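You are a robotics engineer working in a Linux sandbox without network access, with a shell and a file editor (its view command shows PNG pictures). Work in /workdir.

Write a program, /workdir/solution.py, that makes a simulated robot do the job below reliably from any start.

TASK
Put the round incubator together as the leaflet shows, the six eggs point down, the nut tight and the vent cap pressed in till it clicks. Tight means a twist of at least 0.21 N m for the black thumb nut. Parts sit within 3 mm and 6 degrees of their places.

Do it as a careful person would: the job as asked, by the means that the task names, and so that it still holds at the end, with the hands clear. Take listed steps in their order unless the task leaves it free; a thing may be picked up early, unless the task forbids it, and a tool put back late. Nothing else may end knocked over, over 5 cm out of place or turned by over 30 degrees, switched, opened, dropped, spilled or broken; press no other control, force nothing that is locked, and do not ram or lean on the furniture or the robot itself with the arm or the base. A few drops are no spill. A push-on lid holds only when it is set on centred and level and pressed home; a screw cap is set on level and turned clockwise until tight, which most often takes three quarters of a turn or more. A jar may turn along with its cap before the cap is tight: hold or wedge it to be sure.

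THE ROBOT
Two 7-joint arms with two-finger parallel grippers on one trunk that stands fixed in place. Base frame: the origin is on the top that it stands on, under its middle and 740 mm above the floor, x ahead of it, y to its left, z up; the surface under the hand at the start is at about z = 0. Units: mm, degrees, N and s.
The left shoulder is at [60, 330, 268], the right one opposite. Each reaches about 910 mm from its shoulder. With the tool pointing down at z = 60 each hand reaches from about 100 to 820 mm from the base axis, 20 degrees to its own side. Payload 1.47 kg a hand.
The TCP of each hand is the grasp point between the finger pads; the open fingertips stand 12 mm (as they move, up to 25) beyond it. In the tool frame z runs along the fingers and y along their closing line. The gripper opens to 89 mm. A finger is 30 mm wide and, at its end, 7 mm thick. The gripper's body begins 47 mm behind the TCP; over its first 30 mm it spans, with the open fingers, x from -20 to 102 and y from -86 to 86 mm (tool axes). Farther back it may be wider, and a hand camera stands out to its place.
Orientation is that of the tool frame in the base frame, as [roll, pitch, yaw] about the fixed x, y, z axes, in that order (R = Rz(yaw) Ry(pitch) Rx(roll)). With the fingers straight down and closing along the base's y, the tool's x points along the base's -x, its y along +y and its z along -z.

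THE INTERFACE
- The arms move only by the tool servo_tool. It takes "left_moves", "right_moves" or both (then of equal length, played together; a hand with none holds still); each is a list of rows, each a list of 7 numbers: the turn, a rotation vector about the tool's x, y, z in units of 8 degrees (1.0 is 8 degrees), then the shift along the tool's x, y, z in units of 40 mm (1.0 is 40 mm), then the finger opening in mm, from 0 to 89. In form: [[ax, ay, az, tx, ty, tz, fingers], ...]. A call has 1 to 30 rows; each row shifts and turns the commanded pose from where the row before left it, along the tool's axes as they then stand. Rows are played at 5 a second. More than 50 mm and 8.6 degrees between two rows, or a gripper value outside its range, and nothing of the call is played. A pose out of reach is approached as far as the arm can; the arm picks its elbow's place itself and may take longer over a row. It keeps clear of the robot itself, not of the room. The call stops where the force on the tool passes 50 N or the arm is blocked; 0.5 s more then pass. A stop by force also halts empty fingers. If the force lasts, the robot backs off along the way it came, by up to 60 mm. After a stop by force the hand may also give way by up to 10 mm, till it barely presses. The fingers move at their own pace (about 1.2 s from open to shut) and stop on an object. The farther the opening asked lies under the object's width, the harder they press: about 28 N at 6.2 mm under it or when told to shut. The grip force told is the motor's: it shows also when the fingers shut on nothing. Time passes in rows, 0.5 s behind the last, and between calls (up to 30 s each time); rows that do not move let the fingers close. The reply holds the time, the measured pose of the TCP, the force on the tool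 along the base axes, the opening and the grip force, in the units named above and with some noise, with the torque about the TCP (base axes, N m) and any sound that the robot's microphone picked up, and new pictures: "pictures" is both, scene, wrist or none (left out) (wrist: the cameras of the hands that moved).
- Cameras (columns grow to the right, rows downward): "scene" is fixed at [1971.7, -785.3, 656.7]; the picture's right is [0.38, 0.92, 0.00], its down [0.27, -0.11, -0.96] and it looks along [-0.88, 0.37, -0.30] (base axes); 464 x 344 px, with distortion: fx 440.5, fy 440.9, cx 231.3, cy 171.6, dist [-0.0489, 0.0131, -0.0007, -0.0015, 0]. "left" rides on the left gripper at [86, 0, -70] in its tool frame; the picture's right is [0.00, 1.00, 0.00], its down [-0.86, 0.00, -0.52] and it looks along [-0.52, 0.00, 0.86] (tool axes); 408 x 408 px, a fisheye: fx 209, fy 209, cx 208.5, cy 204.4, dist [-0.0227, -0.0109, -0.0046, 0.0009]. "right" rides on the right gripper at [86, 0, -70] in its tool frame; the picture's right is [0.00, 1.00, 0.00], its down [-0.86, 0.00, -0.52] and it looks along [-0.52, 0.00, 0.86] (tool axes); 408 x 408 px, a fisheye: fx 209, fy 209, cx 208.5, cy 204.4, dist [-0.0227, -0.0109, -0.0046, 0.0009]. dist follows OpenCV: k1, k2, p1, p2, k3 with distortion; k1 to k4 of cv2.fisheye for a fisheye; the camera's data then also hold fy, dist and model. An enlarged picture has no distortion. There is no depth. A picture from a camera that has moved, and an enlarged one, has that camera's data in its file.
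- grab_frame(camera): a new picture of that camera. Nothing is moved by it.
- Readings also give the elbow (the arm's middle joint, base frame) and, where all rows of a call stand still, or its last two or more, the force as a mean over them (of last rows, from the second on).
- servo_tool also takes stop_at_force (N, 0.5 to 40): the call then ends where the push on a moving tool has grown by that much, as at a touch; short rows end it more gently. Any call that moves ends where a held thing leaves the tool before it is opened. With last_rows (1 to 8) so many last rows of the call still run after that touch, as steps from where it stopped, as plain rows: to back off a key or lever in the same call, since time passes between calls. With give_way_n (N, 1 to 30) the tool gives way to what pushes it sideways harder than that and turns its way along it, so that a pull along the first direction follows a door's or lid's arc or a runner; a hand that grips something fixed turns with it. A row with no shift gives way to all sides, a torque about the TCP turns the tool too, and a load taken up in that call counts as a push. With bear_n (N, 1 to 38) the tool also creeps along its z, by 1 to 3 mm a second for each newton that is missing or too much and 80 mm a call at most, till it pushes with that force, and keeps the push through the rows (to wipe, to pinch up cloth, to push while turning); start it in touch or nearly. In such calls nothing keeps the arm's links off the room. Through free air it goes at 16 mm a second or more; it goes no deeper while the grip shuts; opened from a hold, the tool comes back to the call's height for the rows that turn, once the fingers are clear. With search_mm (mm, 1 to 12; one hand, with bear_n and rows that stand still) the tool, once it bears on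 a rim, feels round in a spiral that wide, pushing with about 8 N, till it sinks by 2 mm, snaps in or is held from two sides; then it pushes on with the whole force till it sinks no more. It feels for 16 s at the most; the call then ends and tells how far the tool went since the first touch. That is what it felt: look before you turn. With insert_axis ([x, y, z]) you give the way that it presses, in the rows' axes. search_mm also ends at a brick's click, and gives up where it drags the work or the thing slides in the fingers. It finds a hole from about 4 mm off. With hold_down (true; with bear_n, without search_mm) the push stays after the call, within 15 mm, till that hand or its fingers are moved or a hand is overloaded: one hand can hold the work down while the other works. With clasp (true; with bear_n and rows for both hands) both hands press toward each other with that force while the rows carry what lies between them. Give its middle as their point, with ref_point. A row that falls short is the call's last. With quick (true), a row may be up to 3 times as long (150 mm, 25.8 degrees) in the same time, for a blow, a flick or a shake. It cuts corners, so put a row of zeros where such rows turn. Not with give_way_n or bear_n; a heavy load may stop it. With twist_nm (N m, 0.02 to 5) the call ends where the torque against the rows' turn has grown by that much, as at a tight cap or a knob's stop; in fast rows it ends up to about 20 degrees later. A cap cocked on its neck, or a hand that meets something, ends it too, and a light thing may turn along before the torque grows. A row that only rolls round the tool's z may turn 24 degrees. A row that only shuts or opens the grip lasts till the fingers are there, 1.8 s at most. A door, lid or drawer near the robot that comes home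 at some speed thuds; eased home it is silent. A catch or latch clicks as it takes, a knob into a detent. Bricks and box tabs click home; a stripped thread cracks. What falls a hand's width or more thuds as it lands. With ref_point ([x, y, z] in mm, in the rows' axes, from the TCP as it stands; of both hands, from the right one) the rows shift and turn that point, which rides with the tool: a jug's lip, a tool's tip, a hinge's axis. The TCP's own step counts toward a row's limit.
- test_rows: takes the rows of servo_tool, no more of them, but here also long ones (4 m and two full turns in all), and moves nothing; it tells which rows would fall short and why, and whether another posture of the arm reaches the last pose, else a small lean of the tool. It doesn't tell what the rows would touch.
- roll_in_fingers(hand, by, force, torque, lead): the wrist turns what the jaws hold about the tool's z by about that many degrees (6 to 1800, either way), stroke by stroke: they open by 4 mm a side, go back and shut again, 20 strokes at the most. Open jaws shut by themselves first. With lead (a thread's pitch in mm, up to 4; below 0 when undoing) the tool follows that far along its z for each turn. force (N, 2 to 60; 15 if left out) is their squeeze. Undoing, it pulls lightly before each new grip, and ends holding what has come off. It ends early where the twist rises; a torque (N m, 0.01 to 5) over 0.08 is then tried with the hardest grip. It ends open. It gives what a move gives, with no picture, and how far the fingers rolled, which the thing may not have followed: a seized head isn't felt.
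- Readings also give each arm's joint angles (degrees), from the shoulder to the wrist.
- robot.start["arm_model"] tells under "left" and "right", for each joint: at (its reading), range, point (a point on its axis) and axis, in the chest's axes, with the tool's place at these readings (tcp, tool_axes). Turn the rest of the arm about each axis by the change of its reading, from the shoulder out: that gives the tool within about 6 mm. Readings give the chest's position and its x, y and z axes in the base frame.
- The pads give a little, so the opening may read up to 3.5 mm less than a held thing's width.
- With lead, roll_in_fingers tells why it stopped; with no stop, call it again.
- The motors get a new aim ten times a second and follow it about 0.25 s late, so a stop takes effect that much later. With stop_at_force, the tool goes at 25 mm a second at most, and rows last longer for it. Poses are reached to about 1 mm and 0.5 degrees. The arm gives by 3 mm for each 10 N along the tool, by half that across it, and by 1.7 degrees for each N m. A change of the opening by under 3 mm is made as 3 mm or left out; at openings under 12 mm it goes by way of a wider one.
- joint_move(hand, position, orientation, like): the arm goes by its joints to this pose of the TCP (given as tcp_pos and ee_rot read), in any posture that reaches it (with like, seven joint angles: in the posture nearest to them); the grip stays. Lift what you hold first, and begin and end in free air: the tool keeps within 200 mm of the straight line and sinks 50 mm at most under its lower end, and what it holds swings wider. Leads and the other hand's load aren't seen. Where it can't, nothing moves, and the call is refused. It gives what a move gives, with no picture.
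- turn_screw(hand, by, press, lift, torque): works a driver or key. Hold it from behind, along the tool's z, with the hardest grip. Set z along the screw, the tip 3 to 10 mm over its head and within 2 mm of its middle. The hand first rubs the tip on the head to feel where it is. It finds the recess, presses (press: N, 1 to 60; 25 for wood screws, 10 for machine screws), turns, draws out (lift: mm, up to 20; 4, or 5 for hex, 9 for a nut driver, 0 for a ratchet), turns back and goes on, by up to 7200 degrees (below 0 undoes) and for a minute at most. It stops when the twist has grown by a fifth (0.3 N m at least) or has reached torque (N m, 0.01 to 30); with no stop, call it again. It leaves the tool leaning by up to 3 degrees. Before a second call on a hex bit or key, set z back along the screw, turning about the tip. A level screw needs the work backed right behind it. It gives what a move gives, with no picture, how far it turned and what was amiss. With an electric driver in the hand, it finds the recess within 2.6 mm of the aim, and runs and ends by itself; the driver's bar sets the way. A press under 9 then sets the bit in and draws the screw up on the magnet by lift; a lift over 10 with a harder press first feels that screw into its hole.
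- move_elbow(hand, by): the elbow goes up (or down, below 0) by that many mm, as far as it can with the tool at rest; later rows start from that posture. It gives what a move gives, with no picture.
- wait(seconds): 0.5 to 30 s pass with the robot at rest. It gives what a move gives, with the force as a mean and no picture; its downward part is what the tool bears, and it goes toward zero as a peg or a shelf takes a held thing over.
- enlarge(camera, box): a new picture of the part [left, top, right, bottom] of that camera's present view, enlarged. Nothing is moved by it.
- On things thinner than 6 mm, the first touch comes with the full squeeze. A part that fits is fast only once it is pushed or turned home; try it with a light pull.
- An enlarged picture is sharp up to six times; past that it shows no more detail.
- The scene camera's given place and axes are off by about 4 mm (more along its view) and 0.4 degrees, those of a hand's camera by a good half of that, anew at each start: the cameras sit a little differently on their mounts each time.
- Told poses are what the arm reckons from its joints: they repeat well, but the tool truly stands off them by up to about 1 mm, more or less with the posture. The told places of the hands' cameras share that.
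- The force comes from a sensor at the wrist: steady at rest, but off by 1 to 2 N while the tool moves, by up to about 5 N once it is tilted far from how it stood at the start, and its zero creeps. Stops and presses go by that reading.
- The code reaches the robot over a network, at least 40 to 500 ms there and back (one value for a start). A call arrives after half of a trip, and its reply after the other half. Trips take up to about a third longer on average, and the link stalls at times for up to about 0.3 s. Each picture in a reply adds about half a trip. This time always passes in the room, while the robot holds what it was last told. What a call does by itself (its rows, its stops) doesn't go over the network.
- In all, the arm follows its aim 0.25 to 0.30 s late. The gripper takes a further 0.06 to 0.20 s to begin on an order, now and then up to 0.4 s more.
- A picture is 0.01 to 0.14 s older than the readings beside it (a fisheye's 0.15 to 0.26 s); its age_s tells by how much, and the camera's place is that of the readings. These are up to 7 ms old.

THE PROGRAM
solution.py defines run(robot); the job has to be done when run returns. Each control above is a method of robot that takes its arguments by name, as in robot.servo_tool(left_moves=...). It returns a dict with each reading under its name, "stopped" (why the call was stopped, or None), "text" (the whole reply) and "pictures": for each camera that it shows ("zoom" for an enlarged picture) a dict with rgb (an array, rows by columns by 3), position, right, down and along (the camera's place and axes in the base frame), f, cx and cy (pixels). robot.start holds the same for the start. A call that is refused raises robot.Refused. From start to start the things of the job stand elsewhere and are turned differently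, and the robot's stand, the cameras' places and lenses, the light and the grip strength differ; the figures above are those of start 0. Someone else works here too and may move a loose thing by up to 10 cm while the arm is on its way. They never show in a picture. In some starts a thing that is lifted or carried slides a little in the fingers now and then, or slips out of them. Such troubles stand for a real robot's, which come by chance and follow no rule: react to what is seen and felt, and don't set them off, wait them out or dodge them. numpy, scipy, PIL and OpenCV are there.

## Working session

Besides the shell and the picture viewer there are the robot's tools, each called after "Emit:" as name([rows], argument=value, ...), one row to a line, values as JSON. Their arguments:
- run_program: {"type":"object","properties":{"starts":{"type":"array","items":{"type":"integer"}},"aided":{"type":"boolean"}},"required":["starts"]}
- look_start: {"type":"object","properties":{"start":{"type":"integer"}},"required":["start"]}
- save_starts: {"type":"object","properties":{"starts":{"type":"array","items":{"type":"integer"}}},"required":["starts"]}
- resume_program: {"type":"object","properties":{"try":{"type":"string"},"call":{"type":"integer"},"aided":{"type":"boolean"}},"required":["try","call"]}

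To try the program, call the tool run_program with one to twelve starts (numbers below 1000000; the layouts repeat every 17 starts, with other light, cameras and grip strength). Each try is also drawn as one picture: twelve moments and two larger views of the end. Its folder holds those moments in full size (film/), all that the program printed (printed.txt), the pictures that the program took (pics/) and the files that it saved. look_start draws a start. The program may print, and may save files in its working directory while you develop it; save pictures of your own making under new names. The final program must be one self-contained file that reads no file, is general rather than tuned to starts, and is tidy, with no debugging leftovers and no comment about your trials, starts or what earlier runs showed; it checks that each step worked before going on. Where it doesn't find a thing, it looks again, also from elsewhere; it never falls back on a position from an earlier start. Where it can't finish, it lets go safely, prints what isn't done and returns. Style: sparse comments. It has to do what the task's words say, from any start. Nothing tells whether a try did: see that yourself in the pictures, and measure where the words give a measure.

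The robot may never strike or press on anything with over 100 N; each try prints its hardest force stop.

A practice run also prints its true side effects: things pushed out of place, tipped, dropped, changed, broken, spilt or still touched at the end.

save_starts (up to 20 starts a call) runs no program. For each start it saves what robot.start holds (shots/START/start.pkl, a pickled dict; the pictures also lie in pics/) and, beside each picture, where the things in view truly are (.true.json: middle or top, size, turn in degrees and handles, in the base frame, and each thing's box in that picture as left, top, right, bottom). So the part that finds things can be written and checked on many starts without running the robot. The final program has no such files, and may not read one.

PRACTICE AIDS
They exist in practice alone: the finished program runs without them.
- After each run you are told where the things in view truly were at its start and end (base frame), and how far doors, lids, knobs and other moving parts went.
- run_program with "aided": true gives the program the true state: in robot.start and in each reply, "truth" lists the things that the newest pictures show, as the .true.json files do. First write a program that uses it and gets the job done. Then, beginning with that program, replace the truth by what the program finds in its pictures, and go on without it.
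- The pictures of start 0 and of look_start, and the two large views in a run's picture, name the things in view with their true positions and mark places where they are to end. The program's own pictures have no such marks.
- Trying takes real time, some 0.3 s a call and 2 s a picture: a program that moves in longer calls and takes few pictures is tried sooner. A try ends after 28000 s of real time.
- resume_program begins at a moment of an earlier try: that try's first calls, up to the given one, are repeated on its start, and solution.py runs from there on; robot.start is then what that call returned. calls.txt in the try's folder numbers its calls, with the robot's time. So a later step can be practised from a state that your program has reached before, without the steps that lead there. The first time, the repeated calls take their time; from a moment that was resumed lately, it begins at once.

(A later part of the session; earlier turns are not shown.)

```bash
cd /workdir; sed -n 1,260p src/90_job.py
```

```text
# ---------------------------------------------------------------- the job

OUTLOOKS = ((20, 310, 0), (62, 295, 0), (50, 400, 0), (35, 520, 15), (26, 640, 35), PARKED)
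SEATED = 4.5        # a part that stops higher than this over its seat is not in
PECKS = [*polar(0.8, range(0, 360, 60)), *polar(1.6, range(0, 360, 30))]
NUT_HOME = 76       # the nut's height when it is run down
TIGHT = 0.32        # N m, with a margin for the noise in the readings


class Job:
    def __init__(self, robot):
        self.rig = Rig(robot)
        self.bench = Bench(self.rig)
        self.parked = set()
        self.load = None            # the working hand and the thing that it holds
        self.held = None            # that thing's pose in the tool frame
        self.missed = {}            # things that were not found in their places, and by which hand
        self.base_seen = False      # whether the base was looked for since the last part went on
        self.searches = 0           # how often since then no part was found that could be taken
        self.stand_home = None      # where the leaflet's stand belongs, once it has been lifted aside

    # Getting about with empty hands

    def rise(self, hand):
        rig, tool, obstacles = self.rig, self.rig.tool(hand), self.bench.obstacles(hand)
        if tool[2, 3] < 100:
            rig.go(hand, max((upward(tool, 60), backward(tool, 60)),
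                             key=lambda end: obstacles.tool_room(gripper_balls(rig.opening[hand]), end)), within=12)
        for enough in (HIGH - 15, HIGH - 60, HIGH - 160):
            tool = rig.tool(hand)
            if tool[2, 3] > enough:
                return
            way = self.bench.things and way_up(rig.arms[hand], obstacles, rig.joints(hand), tool, rig.opening[hand])
            with suppress(Trouble):
                return rig.go(hand, way[0] if way else upward(tool, HIGH - tool[2, 3]), within=12)
            rig.call("move_elbow", hand=hand, by=120)
        raise Trouble(f"the {hand} hand does not get up")

    def park(self, hand):
        if hand not in self.parked:
            self.rise(hand)
            target = outlook(self.rig.arms[hand], *PARKED)
            self.rig.swing(hand, target, self.rig.arms[hand].posture(target))
            self.parked.add(hand)

    def arrive(self, hand, entry, joints):
        self.park(HANDS[hand == "left"])
        self.rise(hand)
        self.parked.discard(hand)
        self.rig.swing(hand, entry, joints)

    def approach(self, hand, hover, entry, opening, onward=()):
        """Goes to a pose over the table, straight if it is near and else by the entry, provided that it can go onward."""
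        rig, arm, obstacles = self.rig, self.rig.arms[hand], self.bench.obstacles(hand)
        path, planned = spaced([rig.tool(hand), hover], 12), arm.follow(entry[1], spaced([entry[0], hover], 30))
        near = hand not in self.parked and len(path) <= 16 and obstacles.tool_room(gripper_balls(opening), path).min() > 8
        posture = passable(arm, obstacles, rig.joints(hand), path) if near and planned else None
        if posture is None or np.abs(posture - planned[-1]).max() > 30:
            self.arrive(hand, *entry)
        if not rig.can_follow(hand, [hover, *onward]):
            raise Trouble(f"the {hand} arm cannot go the planned way")
        rig.opening[hand] = opening
        rig.go(hand, hover)

    def make_room(self):
        for hand in HANDS:
            self.rise(hand)
        for hand in ("right", "left", "right"):
            with suppress(Trouble):
                self.park(hand)
        if len(self.parked) < 2:
            raise Trouble("the arms could not be parked")

    # Looking

    def survey(self):
        pictures = []
        for hand, view in product(HANDS, OUTLOOKS):
            target = outlook(self.rig.arms[hand], *view)
            self.arrive(hand, target, self.rig.arms[hand].posture(target))
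            self.rig.grip(hand, 89)
            pictures.append(self.rig.frame(hand))
        return pictures

    def look_around(self, hand, thing):
        """Whole and enlarged views of a large thing, from as many as three sides."""
        rig, arm, obstacles = self.rig, self.rig.arms[hand], self.bench.obstacles(hand)
        ahead, pictures = bearing(thing.pose[:3, 3] - arm.shoulder), []
        for side in (-105, 0, 105):
            for lean, height in product((0, 12, 24, 36), (140, 180, 230)):
                hover = (shift(*thing.middle) @ turn(*polar(lean, ahead - 90)) @ pointing_down(ahead + side)
                         @ shift(-20, 0, -height))
                handy = obstacles.tool_room(gripper_balls(89), hover) > 15 and strain(arm, hover[None])[0] < 25
                approach = handy and way_in(arm, obstacles, backward(hover, -BACK_OFF), 89)
                if approach:
                    with suppress(Trouble):
                        self.approach(hand, hover, approach[1], 89)
                        pictures += [rig.frame(hand), rig.zoom(hand, thing.middle, 85)]
                    break
        for picture in pictures:
            picture.blockers = self.bench.blockers(thing)
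        return pictures

    def calibrate(self, hand):
        """Finds how the camera sits on the hand, from views of the base or else of the carousel."""
        for thing in self.bench.named("base") + self.bench.named("carousel"):
            pictures, eye, loose = self.look_around(hand, thing), self.rig.eyes[hand], freedoms(4, 4, yaw=3)
            if len(pictures) < 4:
                continue
            eye.mount, rough, results = np.zeros(6), copy(thing), []
            fit(rough, pictures, loose, (10, 7, 5), thing.kind.colour)
            for depth in (0, -5, 5):
                eye.mount, trial = depth * np.array([-0.52, 0, 0.86, 0, 0, 0]), copy(rough)
                met = fit(trial, pictures, loose, (6, 5, 4, 3, 2.5, 2, 1.5, 1, 0.7, 0.7), calibrate=True)
                results.append((met, trial.pose, eye.mount))
            met, thing.pose, eye.mount = max(results, key=lambda result: result[0])
            if met < 0.55:
                eye.mount = np.zeros(6)
                raise Trouble(f"the {thing.name} is not where it was seen")
            return

    def get_bearings(self):
        self.make_room()
        pictures = self.survey()
        self.bench.take_stock(pictures)
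        if not self.bench.named("base"):
            raise Trouble("the base was not found")
        for hand in HANDS[::-1]:
            self.calibrate(hand)
        self.bench.base.seat = np.eye(4)
        self.bench.follow(self.bench.base)
        self.bench.refine(pictures)
        return True

    def close_up(self, hand, thing, centre=None):
        """An enlarged view of a thing, or of its part around a centre."""
        radius = thing.kind.radius + 26
        picture = self.rig.zoom(hand, *((thing.middle, radius) if centre is None else (centre, min(radius, 80))))
        picture.blockers = self.bench.blockers(thing)
        return picture

    def locate(self, hand, thing):
        """Finds out from nearby how and where exactly a loose thing lies."""
        trial = copy(thing)
        if self.bench.examine(trial, [self.close_up(hand, thing)]) < 0.5:
            self.bench.mistakes.append(copy(thing))
            raise Missing(hand, thing)
        thing.pose = trial.pose

    def measure(self, hand, thing, centre=None, lean=0):
        """The exact pose of a thing that should be within a few millimetres of its place, at its known height."""
        picture, yaw = self.close_up(hand, thing, centre), bool(thing.kind.turns)
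        freedom = freedoms(2, 2, 0.8, lean, lean, yaw, pivot=thing.middle - thing.pose[:3, 3])
        trials = [copy(thing), copy(thing)]
        search(trials[1], [picture], 8, 1, (-6, -3, 0, 3, 6) if thing.name == "carousel" else (0,))
        met, trial = max(((fit(trial, [picture], freedom), trial) for trial in trials), key=lambda pair: pair[0])
        if met < 0.5:
            raise Missing(hand, thing)
        return upward(trial.pose, thing.middle[2] - trial.middle[2])

    def find_again(self, hand, thing):
        """Looks for a thing that is not where it was: around the hand, on the base, and all over the table."""
        rig, bench = self.rig, self.bench
        rig.call("wait", seconds=2)
        self.rise(hand)
        rig.grip(hand, 89)
        if thing.seat is not None:
            if not (bench.find_base([rig.frame(hand)]) or bench.find_base(self.survey())):
                raise Trouble("the base was not found again")
            if not bench.mounted("carousel") and (pictures := self.look_around(hand, bench.base)):
                match(bench.base, pictures, turned=True)
                bench.follow(bench.base)
            self.base_seen = True
            return
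        searches = [lambda: bench.find_on_table(thing, rig.frame(hand)), lambda: self.search_base(thing, hand)]
        if not any(found() for found in searches[::-1 if bench.on_base(thing) else 1]):
            bench.take_stock(self.survey())

    def search_base(self, thing, hand):
        for looker in (hand, HANDS[hand == "left"]):
            pictures = self.look_around(looker, self.bench.base)
            if len(pictures) >= 4:
                return self.bench.find_on_base(thing, pictures)
        return False

    def check_guide(self, hand, thing, goal):
        """Measures anew where the base stands, by the part that takes the thing."""
        centre = goal[:3, 3] + polar(thing.kind.radius, heading_of(self.rig.tool(hand)), 10)
        (guide,) = self.bench.mounted(GUIDES[thing.name])
        with suppress(Missing):
            guide.pose = self.measure(hand, guide, centre)
            return self.bench.follow(guide)
        if not self.base_seen:
            self.bench.find_base([self.rig.frame(hand)])
            raise Missing(hand, self.bench.base)

    def check_hold(self):
        """Measures how the thing sits between the fingers."""
        hand, thing = self.load
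        tool = self.rig.tool(hand)
        thing.pose = tool @ self.held
        picture = self.close_up(hand, thing)
        yaw, pivot = 2 * bool(thing.kind.turns), thing.middle - thing.pose[:3, 3]
        best = copy(thing)
        met = fit(best, [picture], freedoms(1, 1, 0.6, 0, 0.5, yaw, tool, pivot))
        best.pose = upward(best.pose, thing.middle[2] - best.middle[2])
        for colour in (thing.kind.colour, None) * (met < 0.75):
            slid = copy(thing)
            search(slid, [picture], 15, 1.5, range(-16, 17, 8), tool @ turn(x=90), colour)
            slid_met = fit(slid, [picture], freedoms(3, 1, 3, 0, 6, yaw, tool, pivot), (3, 2.5, 2, 1.5, 1, 0.7, 0.7))
            if slid_met > max(met + min(0.06 + norm(slid.middle - best.middle) / 40, 0.3), 0.55):
                best, met = slid, slid_met
        if met < 0.35:
            raise Trouble(f"the {thing.name} does not sit in the fingers as it should")
        thing.pose, self.held = best.pose, inverse(tool) @ best.pose

    # Handling

    def take(self, plan):
        """Grips the plan's thing; gives False where it does not lie as the plan assumed."""
        rig, thing, hand, kind = self.rig, plan.thing, plan.hand, plan.thing.kind
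        grip = thing.pose @ plan.grasp
        thing.refused.append((hand, grip))
        self.approach(hand, backward(grip, BACK_OFF), plan.entry, kind.opening, [grip, *plan.path, plan.goal @ plan.grasp])
        self.locate(hand, thing)
        if differ(grip, thing.pose @ plan.grasp, 5, 8):
            thing.refused.pop()
            return False
        grip = thing.pose @ plan.grasp
        rig.go(hand, backward(grip, BACK_OFF - 25))
        rig.move(hand, grip, stride=5, stop_at_force=5)
        thing.pose = self.measure(hand, thing)
        if differ(rig.tool(hand), thing.pose @ plan.grasp, 3.5, 10):
            raise Trouble(f"the fingers did not get around the {thing.name}")
        self.load, self.held = (hand, thing), inverse(rig.tool(hand)) @ thing.pose
        self.held[1, 3] -= apply(self.held, kind.middle)[1]
        if abs(rig.grip(hand, kind.width - kind.squeeze) - kind.width + 0.5) > 3 or not rig.gripping(hand):
            self.let_go()
            raise Trouble(f"the fingers did not close on the {thing.name}")
        return True

    def height_over(self, goal):
        """How far the held thing is above its goal."""
        hand, thing = self.load
        if not self.rig.gripping(hand):
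            raise Trouble(f"the {thing.name} slipped out")
        thing.pose = self.rig.tool(hand) @ self.held
        return thing.pose[2, 3] - goal[2, 3]

    def lower(self, goal, lead):
        """Sets the held thing down at the goal; where it meets the rim of its guide, it tries places close around."""
        (hand, thing), rig = self.load, self.rig
        target, gently = goal @ inverse(self.held), {"stop_at_force": 3 if thing.name == "egg" else 4.5}
        rig.go(hand, upward(target, rig.tool(hand)[2, 3] - target[2, 3]), within=1.5)
        if not rig.move(hand, upward(target, lead + 4), stride=5, **gently)["stopped"]:
            rig.go(hand, upward(target, lead + 4), within=0.5)
            rig.move(hand, upward(target, -4), stride=3, **gently)
        for aside in PECKS:
```

```bash
cd /workdir; sed -n 261,500p src/90_job.py
```

```text
            height = self.height_over(goal)
            if thing.name == "egg" or not SEATED < height < lead + 3:
                break
            aim = shift(*aside) @ target
            rig.move(hand, upward(rig.tool(hand), 3), upward(aim, height + 3), upward(aim, -4), stride=2.2, **gently)

    def let_go(self):
        hand, thing = self.load
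        self.rig.grip(hand, thing.kind.release)
        self.load = None

    def deliver(self, plan):
        rig, bench, thing, hand = self.rig, self.bench, plan.thing, plan.hand
        path = plan.path
        for _ in range(5):
            seat = inverse(bench.base.pose) @ plan.goal
            rig.go(hand, *path, stride=30)
            self.check_hold()
            if plan.final:
                self.check_guide(hand, thing, plan.goal)
            goal = bench.base.pose @ seat if plan.final else plan.goal
            if differ(plan.goal @ plan.grasp, goal @ inverse(self.held), 6, 6):
                plan = bench.plan_onward(hand, thing, AIMS if plan.final else AIMS[1:])
                path = plan.path
                continue
            plan.goal, path = goal, [rig.tool(hand)]
            self.lower(goal, thing.kind.lead if plan.final else 1)
            if self.height_over(goal) < (SEATED if plan.final else 7):
                break
            path.insert(0, upward(rig.tool(hand), path[0][2, 3] - rig.tool(hand)[2, 3]))
        else:
            raise Trouble(f"the {thing.name} did not go in")
        self.let_go()
        thing.pose, thing.refused = shift(*(thing.pose - goal)[:2, 3]) @ goal, []
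        rig.go(hand, upward(rig.tool(hand), BACK_OFF))
        if plan.final:
            found = self.measure(hand, thing, lean=5)
            if norm(apply(found, thing.kind.middle) - thing.middle) > 4 or tilt_of(found) > 5.5:
                raise Missing(hand, thing)
            thing.seat, self.base_seen, self.searches = seat, False, 0

    @contextmanager
    def braced(self):
        """Reports what goes wrong inside, and notes what has to be looked for."""
        try:
            yield
        except Trouble as trouble:
            print(trouble)
            if isinstance(trouble, Missing):
                self.missed[trouble.thing] = trouble.hand

    def unload(self):
        """Sets down what is still held; by feel, where it is not clear how it sits in the fingers."""
        (hand, thing), rig = self.load, self.rig
        thing.pose = rig.tool(hand) @ self.held
        if rig.gripping(hand):
            with self.braced():
                plan = self.bench.plan_onward(hand, thing, AIMS[1:])
                try:
                    self.check_hold()
                except Trouble:
                    rig.go(hand, *upward(np.array(plan.path), thing.kind.extent - 20), stop_at_force=8)
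                else:
                    self.deliver(plan)
        if self.load:
            if rig.gripping(hand):
                rig.move(hand, upward(rig.tool(hand), -rig.tool(hand)[2, 3]), stride=5, stop_at_force=8)
            thing.pose, self.missed[thing] = rig.tool(hand) @ self.held, hand
            self.let_go()

    def recover(self):
        if self.load:
            self.unload()
        while self.missed:
            thing, hand = self.missed.popitem()
            if thing in self.bench.things:
                self.find_again(hand, thing)

    def move_stand(self, home=None):
        """Lifts the leaflet's stand home, or else aside."""
        rig, stand = self.rig, self.bench.stand
        plan = plan_stand_move(self.bench, self.bench.stand_places(home))
        if not plan:
            raise Trouble("no way to move the leaflet's stand was found")
        hand, grip, end = plan.hand, stand.pose @ plan.grasp, plan.goal @ plan.grasp
        self.approach(hand, backward(grip, BACK_OFF), plan.entry, STAND_OPENING, [grip, *plan.path, end])
        if self.stand_home is None:
            self.stand_home = levelled(stand.pose)
        if not rig.move(hand, grip, stride=5, stop_at_force=3)["stopped"] and 0.5 < rig.grip(hand, 0) < 8:
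            with self.braced():
                rig.go(hand, *plan.path, stride=8, twirl=2)
            rig.move(hand, upward(rig.tool(hand), -40), stride=3, stop_at_force=3)
        rig.grip(hand, STAND_OPENING)
        stand.pose = rig.tool(hand) @ inverse(plan.grasp)
        rig.move(hand, backward(rig.tool(hand), BACK_OFF))
        self.bench.take_stock(self.survey())

    # The steps

    def free_parts(self):
        """Lifts the leaflet's stand aside if it rests on something; gives whether that is not needed."""
        if not self.bench.stand or not 2.8 < tilt_of(self.bench.stand.pose) < 20:
            return True
        self.move_stand()
        return False

    def restore_stand(self):
        if not self.bench.stand:
            self.bench.take_stock(self.survey())
        elif differ(self.bench.stand.pose, self.stand_home, 35, 15):
            self.move_stand(self.stand_home)
        else:
            return True
        return False

    def mount(self, name):
        """Makes one move towards having all parts of a kind in their places; gives whether they are."""
        bench = self.bench
        if plan := bench.plan([thing for thing in bench.named(name) if thing.seat is None]):
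            if self.take(plan):
                self.deliver(plan)
        elif len(bench.mounted(name)) < COUNTS[name]:
            self.searches += 1
            bench.take_stock(self.survey())
            fallen = Thing(name, bench.base.pose)
            if len(bench.named(name)) < COUNTS[name] and self.search_base(fallen, HANDS[0]):
                bench.things.append(fallen)
            elif self.searches == 2 and bench.stand and tilt_of(bench.stand.pose) < 20:
                self.move_stand()
        return len(bench.mounted(name)) == COUNTS[name]

    def hover_over(self, thing, height, opening):
        """Brings the handier hand upright over a mounted thing; gives it and its pose at a height in that thing's frame."""
        choices = []
        for (hand, arm), side in product(self.rig.arms.items(), (-30, 0, -60, 30, -90, 60)):
            tool = shift(*apply(thing.pose, (0, 0, height))) @ pointing_down(bearing(thing.pose[:3, 3] - arm.shoulder) + side)
            choices.append((strain(arm, tool[None])[0] + 2 * (hand in self.parked), hand, tool))
        for _, hand, tool in sorted(choices, key=lambda choice: choice[0]):
            approach = way_in(self.rig.arms[hand], self.bench.obstacles(hand), tool, opening)
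            if approach:
                self.approach(hand, upward(tool, 45), approach[1], opening, [tool])
                thing.pose = self.measure(hand, thing)
                return hand, shift(*apply(thing.pose, (0, 0, height))) @ pose(tool[:3, :3])
        raise Trouble(f"no hand can get over the {thing.name}")

    def twist_firmly(self, hand):
        """Turns what is between the fingers on, bearing down so that the base stays; gives whether it got tight."""
        rig, twists = self.rig, [0, 0]
        rest, slack = rig.read(hand, "wrist_force"), rig.read(hand, "ft_torque")[2]
        rig.grip(hand, 0)
        for down, twist in [(2, 0)] * 2 + [(0, 0)] + [(0, 3)] * 18:
            rig.creep(hand, np.r_[0.12 * (rig.read(hand, "wrist_force") - rest)[:2], -down], twist)
            twists.append(rig.read(hand, "ft_torque")[2] - slack)
            if sorted(twists)[-2] >= TIGHT:
                break
        print(np.round(twists, 2))
        return sorted(twists)[-2] >= TIGHT

    def tighten(self, name):
        rig, (nut,) = self.rig, self.bench.mounted(name)
        height, opening = nut.kind.tips[0] + fingertip(nut.kind.width), nut.kind.width + 12
        hand, grip = self.hover_over(nut, height, opening)
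        self.missed[nut] = hand
        if rig.move(hand, grip, stride=5, stop_at_force=5)["stopped"]:
            raise Trouble("the fingers did not get around the nut")
        start = rig.tool(hand)[2, 3] - nut.seat[2, 3]
        for _ in range(5):
            if rig.call("roll_in_fingers", hand=hand, by=720, force=20, torque=0.1, lead=1.0)["stopped"]:
                break
        nut.seat = shift(z=max(rig.tool(hand)[2, 3] - start, NUT_HOME))
        tight = self.twist_firmly(hand) and nut.seat[2, 3] < NUT_HOME + 3.5
        rig.grip(hand, opening)
        rig.go(hand, upward(rig.tool(hand), BACK_OFF))
        if tight:
            nut.seat = shift(z=NUT_HOME)
        return tight

    def press_home(self, name):
        rig, (cap,) = self.rig, self.bench.mounted(name)
        hand, top = self.hover_over(cap, 26 + fingertip(0), 0)
        rig.go(hand, upward(top, 12), within=0.6)
        rest = rig.read(hand, "wrist_force")
        rig.move(hand, upward(top, -5), stride=3, stop_at_force=4)
        heard = None
        for _ in range(14):
            force = rig.read(hand, "wrist_force") - rest
            if heard or force[2] > 44:
                break
            heard = rig.creep(hand, np.r_[0.12 * force[:2], -2.5]).get("heard")
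        rig.move(hand, upward(rig.tool(hand), 80))
        if not heard:
            raise Trouble("the cap did not click")
        return True

    def persist(self, tries, action, *arguments):
        """Repeats an action until it is done, and recovers from what goes wrong on the way."""
        for _ in range(tries):
            with self.braced():
                self.recover()
                if action(*arguments):
                    return True
            if self.searches > 3:
                break
        return False

    def assemble(self):
        """Takes the leaflet's steps in order; gives those that are not done."""
        steps = [("find the base", 3, self.get_bearings),
                 ("free the parts under the leaflet's stand", 4, self.free_parts),
                 ("put the pots in", 30, self.mount, "pot"),
                 ("put the carousel on", 15, self.mount, "carousel"),
                 ("put the nut on", 20, self.mount, "nut"),
                 ("tighten the nut", 6, self.tighten, "nut"),
                 ("put the eggs in", 50, self.mount, "egg"),
                 ("put the dome on", 15, self.mount, "dome"),
                 ("put the cap in", 20, self.mount, "cap"),
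                 ("press the cap home", 3, self.press_home, "cap")]
        while steps and self.persist(*steps[0][1:]):
            steps.pop(0)
        self.searches = 0
        if self.stand_home is not None and not self.persist(4, self.restore_stand):
            steps.append(("put the leaflet's stand back",))
        return [step[0] for step in steps]


def run(robot):
    job = Job(robot)
    undone = job.assemble()
    with job.braced():
        if job.load:
            job.unload()
        job.make_room()
    print("Not done: " + "; ".join(undone) if undone else "The incubator is put together.")
```

```bash
cd /workdir; cat src/40_pictures.py src/45_fitting.py
```

```text
# ---------------------------------------------------------------- pictures

WOOD = np.array([0.30, -0.31])      # the table's log(red / green) and log(blue / green) in neutral light


@dataclass
class Eye:
    """What has been learnt about one camera."""
    mount: np.ndarray = field(default_factory=lambda: np.zeros(6))
    casts: list = field(default_factory=list)


def ramp(value, none, full):
    return np.clip((value - none) / (full - none), 0, 1)


class Lens:
    """Where a camera stands and how it projects."""

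    def __init__(self, data, eye, tool):
        self.data, self.eye, self.tool = data, eye, tool
        self.told = pose(np.array([data["right"], data["down"], data["along"]]).T, data["position"])

    def frame(self, mount=None):
        mount = self.eye.mount if mount is None else mount
        return nudged(self.told, (np.reshape(mount, (2, 3)) @ self.tool[:3, :3].T).ravel())

    def project(self, points, mount=None):
        data = self.data
        x, y, z = np.moveaxis(apply(inverse(self.frame(mount)), points), -1, 0)
        off_axis = np.maximum(np.hypot(x, y), 1e-6)
        angle = np.arctan2(off_axis, z)
        if data.get("model") == "fisheye":
            angle = np.minimum(angle, 1.4)
            radius = angle * np.polyval([*data["dist"][::-1], 1], angle ** 2)
        else:
            radius = np.tan(np.minimum(angle, 1.2))
            if data.get("dist") is not None:
                radius = radius * np.polyval([*data["dist"][1::-1], 1], np.minimum(radius, 1) ** 2)
        scale = radius / off_axis
        return np.stack([data["cx"] + data["f"] * x * scale, data["cy"] + data.get("fy", data["f"]) * y * scale], -1)

    def scale(self, points):
        """Pixels to the millimetre."""
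        return self.data["f"] / norm(points - self.told[:3, 3])


class Picture(Lens):
    def __init__(self, data, eye, tool):
        super().__init__(data, eye, tool)
        rgb = data["rgb"].astype(np.float32)
        self.wide = data.get("dist") is not None
        self.image = cv2.GaussianBlur(rgb, (0, 0), 0.8)
        red, green, blue = cv2.split(np.log(cv2.GaussianBlur(rgb, (0, 0), 1.0 if self.wide else 1.8) + 4))
        self.chroma, self.light = np.dstack([red - green, blue - green]), green
        self.clear = np.ones(green.shape, np.uint8)
        if data.get("model") == "fisheye":
            rows, columns = np.indices(green.shape)
            self.clear[np.hypot(columns - data["cx"], rows - data["cy"]) > 218] = 0
        self.shares, self.slopes = {}, {}
        self.blockers = ()          # solids that may stand between the camera and what is looked for

    def hide(self, points, margin=0):
        """Marks the picture of a convex body as not to be used."""
        ahead = points[apply(inverse(self.told), points)[:, 2] > 5]
        if len(ahead) > 2:
            hull = cv2.convexHull(np.round(self.project(ahead)).astype(np.int32))
            cv2.fillConvexPoly(self.clear, hull, 0)
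            cv2.polylines(self.clear, [hull], True, 0, 1 + 2 * int(margin * self.scale(ahead).mean()))

    def hide_balls(self, balls):
        for ball in balls[norm(balls[:, :3] - self.told[:3, 3]) > balls[:, 3] + 5]:
            self.hide(ball[:3] + ball[3] * SPHERE)

    def hide_gripper(self, tool, opening):
        tip, half = fingertip(opening), opening / 2
        for side in (-1, 1):
            for x, y, z in ((15, 7.5, (0, 22, 45)), (8, 13.5, (11, 25, 45))):
                self.hide(apply(tool, list(product((-x, x), (side * half, side * (half + y)), tip - np.array(z)))), 1.2)
        self.hide_balls(placed(gripper_balls(opening), tool)[gripper_balls(opening)[:, 3] > 6])
        self.hide(apply(tool, list(product((0, 22), np.linspace(-42, 42, 7), (-47, -58, -70)))), 1)

    def hide_solids(self, solids):
        for x, y, _, radius, bottom, top, _ in solids:
            self.hide(np.vstack([polar(radius, np.arange(0, 360, 30), z) + (x, y, 0) for z in (bottom, top)]))

    def without(self, stand):
        """The same picture with the leaflet's stand hidden."""
        other = copy(self)
        other.clear = self.clear.copy()
        across = np.linspace(-STAND_HALF_WIDTH, STAND_HALF_WIDTH, 7)
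        for end, sides in product(STAND[1:], zip(across, across[1:])) if stand else ():
            other.hide(apply(stand.pose, [(x, *yz) for x in sides for yz in np.linspace(STAND[0], end, 5)]), 3)
        return other

    def sample(self, image, pixels):
        rows = pixels.astype(np.float32).reshape((-1,) + pixels.shape[-2:])
        values = cv2.remap(image.astype(np.float32, copy=False), rows, None, cv2.INTER_LINEAR)
        return values.reshape(pixels.shape[:-1] + image.shape[2:])

    def edge_strength(self, pixels, normals, colour=None, spread=1):
        """How sharply the picture, or its share of a colour, changes along the normals; 0 where it is hidden."""
        if (colour, spread) not in self.slopes:
            image = self.image if colour is None else 100 * cv2.GaussianBlur(self.share(colour), (0, 0), 1.2)[..., None]
            down, right = np.gradient(image, axis=(0, 1))
            slopes = np.dstack([(right * right).sum(2), 2 * (right * down).sum(2), (down * down).sum(2)])
            self.slopes[colour, spread] = cv2.blur(slopes, (spread, spread))
        slopes = self.sample(self.slopes[colour, spread] * self.clear[..., None], pixels)
        x, y = normals[..., 0], normals[..., 1]
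        return np.sqrt(np.abs(slopes[..., 0] * x * x + slopes[..., 1] * x * y + slopes[..., 2] * y * y))

    def learn_cast(self):
        """Notes how the table's colour comes out in this camera."""
        pixels = self.project(plane((100, -300), (800, 300), 10, 0))
        chroma = self.sample(self.chroma, pixels)[self.sample(self.clear, pixels) > 0]
        wood = chroma[norm(chroma - WOOD) < 0.2]
        if len(wood) > 400:
            self.eye.casts.append(np.median(wood, 0) - WOOD)

    def share(self, colour):
        """How well each pixel fits a colour, from 0 to 1."""
        if colour not in self.shares:
            u, v = np.moveaxis(self.chroma - (np.median(self.eye.casts, 0) if self.eye.casts else 0), -1, 0)
            wood = ramp(u, 0.11, 0.17) * ramp(v, -0.08, -0.15) * ramp(v, -0.6, -0.5) * ramp(u + v, 0.24, 0.16)
            lit = self.light[(wood > 0.5) & (self.clear > 0)]
            light = self.light - (np.median(lit) if len(lit) > 500 else 4.5)
            neutral = ramp(np.abs(u), 0.18, 0.1) * ramp(np.abs(v + 0.04), 0.26, 0.18)
            self.shares = {name: share.astype(np.float32) for name, share in {
                "wood": wood,
                "table": wood * ramp(u, 0.19, 0.24),
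                "ground": np.maximum(wood, ramp(u, -0.04, -0.1) * ramp(v, -0.25, -0.35) * ramp(v - u, 0, -0.1)),
                "blue": ramp(v - 0.3 * u, 0.1, 0.22) * ramp(u, 0, -0.1) * ramp(v, 0.04, 0.12),
                "teal": ramp(u, -0.16, -0.32) * ramp(v, 0.12, 0.04) * ramp(v - u, 0, 0.12),
                "orange": ramp(v, -0.46, -0.62) * ramp(u, 0.2, 0.3),
                "red": ramp(u + v, 0.16, 0.32) * ramp(u, 0.2, 0.3),
                "egg": ramp(u, -0.04, -0.11) * ramp(u, -0.36, -0.28) * ramp(np.abs(v + 0.02), 0.2, 0.13)
                * ramp(light, -0.35, -0.1),
                "black": ramp(u - v, 0.4, 0.2) * ramp(np.abs(u), 0.25, 0.15) * ramp(v, 0.25, 0.15)
                * ramp(light, 0.25, 0),
                "pale": neutral * ramp(light, -0.5, -0.2),
            }.items()}
        return self.shares[colour]


SPHERE = np.vstack([polar(np.cos(e), np.arange(0, 360, 45), np.sin(e)) for e in np.linspace(-1.2, 1.2, 5)])


def plane(low, high, step, z):
    x, y = np.meshgrid(np.arange(low[0], high[0], step), np.arange(low[1], high[1], step), indexing="ij")
    return np.dstack([x, y, np.full(x.shape, z)]).astype(float)


def disc(radius):
    size = np.arange(-np.ceil(radius), np.ceil(radius) + 1)
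    return ramp(np.hypot(*np.meshgrid(size, size)), radius + 0.5, radius - 0.5).astype(np.float32)


def band(inner, outer):
    kernel = disc(outer)
    if inner > 0:
        kernel -= np.pad(disc(inner), (len(kernel) - len(disc(inner))) // 2)
    return kernel / kernel.sum()



# ---------------------------------------------------------------- fitting shapes to edges

def polygon(radius, z):
    """The corners of a round part's section."""
    return polar(radius, np.linspace(0, 360, 32 if radius > 50 else 24, endpoint=False), z)


def rim_marks(radius, z, x, y):
    corners = polygon(radius, z) + (x, y, 0)
    sides, count = np.roll(corners, -1, 0) - corners, 1 + int(radius / 20)
    return np.vstack([np.c_[corners + sides * (i + 0.5) / count, sides] for i in range(count)])


def silhouette(kind, camera, count):
    """Points around a body as it is seen from the camera's place, with their tangents."""
    body = np.vstack([polygon(*section) for section in kind.outline])
    along, *across = np.linalg.svd([kind.middle - camera])[2]
    flat = (body - camera) @ np.transpose(across) / ((body - camera) @ along)[:, None]
    corners = cv2.convexHull((1000 * flat).astype(np.float32), returnPoints=False).ravel()
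    corners = np.r_[corners, corners[0]]
    way = np.r_[0, np.cumsum(norm(np.diff(flat[corners], axis=0)))]
    points, ahead, behind = (
        np.transpose([np.interp((np.arange(count) + lead) / count * way[-1] % way[-1], way, axis)
                      for axis in body[corners].T]) for lead in (0, 0.3, -0.3))
    rays = (points - camera) / norm(points - camera)[:, None]
    return np.c_[points, ahead - behind - rays * ((ahead - behind) * rays).sum(1, keepdims=True)]


def stand_marks(camera):
    """The edges of the leaflet's stand that its board does not hide from the camera's place."""
    marks, (front, top, _) = stand_points(15)[1], STAND
    board = inverse(shift(0, *front) @ turn(x=bearing(top - front)))
    points, camera = apply(board, marks[:, :3]), apply(board, camera)
    if camera[2] < 0:
        return marks[norm(points[:, 1:]) > 1]
    x, y, _ = (points + (camera - points) * points[:, 2:] / (points[:, 2:] - camera[2])).T
    return marks[(points[:, 2] > -1) | (np.abs(x) > STAND_HALF_WIDTH) | (y > norm(top - front))]


def marks_of(thing, picture):
    """The edges that a thing should show in a picture: rows of a point and its tangent, in the thing's frame."""
    camera = apply(inverse(thing.pose), picture.told[:3, 3])
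    if thing.name == "stand":
        return stand_marks(camera)
    kind = thing.kind
    marks = [silhouette(kind, camera, 64 if kind.radius < 50 else 120)] if kind.outline else []
    marks = np.vstack(marks + [rim_marks(*rim) for rim in kind.rims if camera[2] > rim[1]] + [np.empty((0, 6))])
    rays = (camera - marks[:, :3]) / norm(camera - marks[:, :3])[:, None]
    along = marks[:, None, :3] + rays[:, None] * np.cumsum(np.linspace(2.5, 7, 22))[:, None]
    seen = np.ones(len(marks), bool)
    if thing.name == "cap":
        seen &= solid_distances(np.array(kind.solids), marks[:, :3]).min(1) < 0.7
    if kind.turns:
        seen &= solid_distances(np.array(kind.solids), along).min((1, 2)) > -1
    if len(picture.blockers):
        seen &= solid_distances(picture.blockers, apply(thing.pose, along)).min((1, 2)) > 0.5
    return marks[seen] if seen.any() else marks[:1]


def drawn(marks, poses, lens):
    """Where marks fall in a picture, and their normals there."""
    pixels = lens.project(apply(poses, marks[:, :3]))
    tangents = lens.project(apply(poses, marks[:, :3] + 0.01 * marks[:, 3:])) - pixels
    return pixels, tangents[..., ::-1] * (1, -1) / np.maximum(norm(tangents), 1e-9)[..., None]


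def around(start, reach, step, turns=(0,), axes=np.eye(4)):
    """Poses shifted about in the plane of the first two axes, and turned about the third."""
    span = step * np.arange(-(reach // step), reach // step + 1)
    shifts = np.array(list(product(span, span))) @ axes[:3, :2].T
    poses = np.repeat([nudged(start, np.r_[0, 0, 0, angle * axes[:3, 2]]) for angle in turns], len(shifts), 0)
    poses[:, :3, 3] += np.tile(shifts, (len(turns), 1))
    return poses


def search(thing, pictures, reach, step, turns=(0,), axes=np.eye(4), colour=None):
    """Gives a thing the pose around its present one that lies best on the pictures' edges."""
    poses, score = around(thing.pose, reach, step, turns, axes), 0
    for picture in pictures:
        spread = 1 + 2 * int(step * picture.scale(thing.middle) / 2)
        strength = picture.edge_strength(*drawn(marks_of(thing, picture), poses, picture), colour, spread)
        score = score + (strength / (strength + 10)).mean(1)
    thing.pose = poses[np.argmax(score)]


def nearest_edges(picture, pixels, normals, reach, colour):
    """How far along each normal the edge lies, and whether there is one."""
    offsets = np.arange(-np.ceil(reach) - 1, np.ceil(reach) + 1.1, 0.5)
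    along = pixels[:, None] + normals[:, None] * offsets[:, None]
    profile = cv2.GaussianBlur(picture.edge_strength(along, normals[:, None], colour), (5, 1), 1.2)
    before, here, after = profile[:, :-2], profile[:, 1:-1], profile[:, 2:]
    peaks = here * (here >= before) * (here > after) * np.exp(-(offsets[1:-1] / reach) ** 2)
    best = np.arange(len(pixels)), np.argmax(peaks, 1)
    fine = 0.25 * (before - after)[best] / np.minimum((before - 2 * here + after)[best], -1e-6)
    clear = picture.sample(picture.clear, along).min(1) > 0.5
    return offsets[1:-1][best[1]] + fine, clear & (peaks[best] > 0) & (here[best] > 3), clear


def freedoms(x=0.0, y=0.0, z=0.0, roll=0.0, pitch=0.0, yaw=0.0, axes=np.eye(4), pivot=(0, 0, 0)):
    """The ways in which a pose may change, each as large as is usual; the pivot is given from its origin."""
    sizes = np.diag([x, y, z, roll, pitch, yaw])
    changes = sizes[sizes.any(1)] @ np.kron(np.eye(2), axes[:3, :3].T)
    changes[:, :3] += np.cross(pivot, np.radians(changes[:, 3:]))
    return changes


def tumbling(thing, shifted, tilted):
    """The freedoms of a thing that may lie any way."""
    return freedoms(shifted, shifted, shifted, tilted, tilted, 3 * bool(thing.kind.turns), thing.pose,
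                    thing.middle - thing.pose[:3, 3])


def fit(thing, pictures, freedom, reaches=(2.5, 1.5, 1.0, 0.7), colour=None, calibrate=False):
    """Moves a thing, and with calibrate the camera on its mount, onto the edges; gives the share that it meets."""
    mounting = freedoms(2.5, 2.5, 2.5, 0.3, 0.3, 0.3)
    start, count = thing.pose, len(freedom)
    values = np.zeros(count + 6 * calibrate)
    if calibrate:
        values[count:] = pictures[0].eye.mount / np.diag(mounting)

    def misses(values):
        moved = nudged(start, values[:count] @ freedom)
        mount = values[count:] @ mounting if calibrate else None
        return np.concatenate([((picture.project(apply(moved, points), mount) - edges) * normals).sum(1)
                               for picture, points, edges, normals in matches])

    for reach in reaches:
        matches, widths, expected = [], [], 0
        for picture in pictures:
            marks = marks_of(thing, picture)
            pixels, normals = drawn(marks, thing.pose, picture)
            width = max(1.5, reach * picture.scale(thing.pose[:3, 3]))
            offsets, found, clear = nearest_edges(picture, pixels, normals, width, colour)
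            if found.any():
                matches.append((picture, marks[found, :3], (pixels + normals * offsets[:, None])[found], normals[found]))
                widths += [width] * found.sum()
            expected += clear.sum()
        if len(widths) < 12:
            return 0.0
        widths, miss = np.array(widths), misses(values)
        slopes = np.transpose([(misses(values + 0.01 * unit) - miss) / 0.01 for unit in np.eye(len(values))])
        change = np.zeros(len(values))
        for _ in range(8):
            weights = 0.3 / (0.15 + (0.3 * widths) ** 2 * (0.3 + ((miss + slopes @ change) / (0.3 * widths)) ** 2))
            change = -np.linalg.solve(slopes.T * weights @ slopes + np.eye(len(values)), slopes.T * weights @ miss + values)
        values = values + change
        thing.pose = nudged(start, values[:count] @ freedom)
        if calibrate:
            pictures[0].eye.mount = values[count:] @ mounting
    return float(np.exp(-(misses(values) / (0.6 * widths)) ** 2).sum() / max(expected, 30))
```

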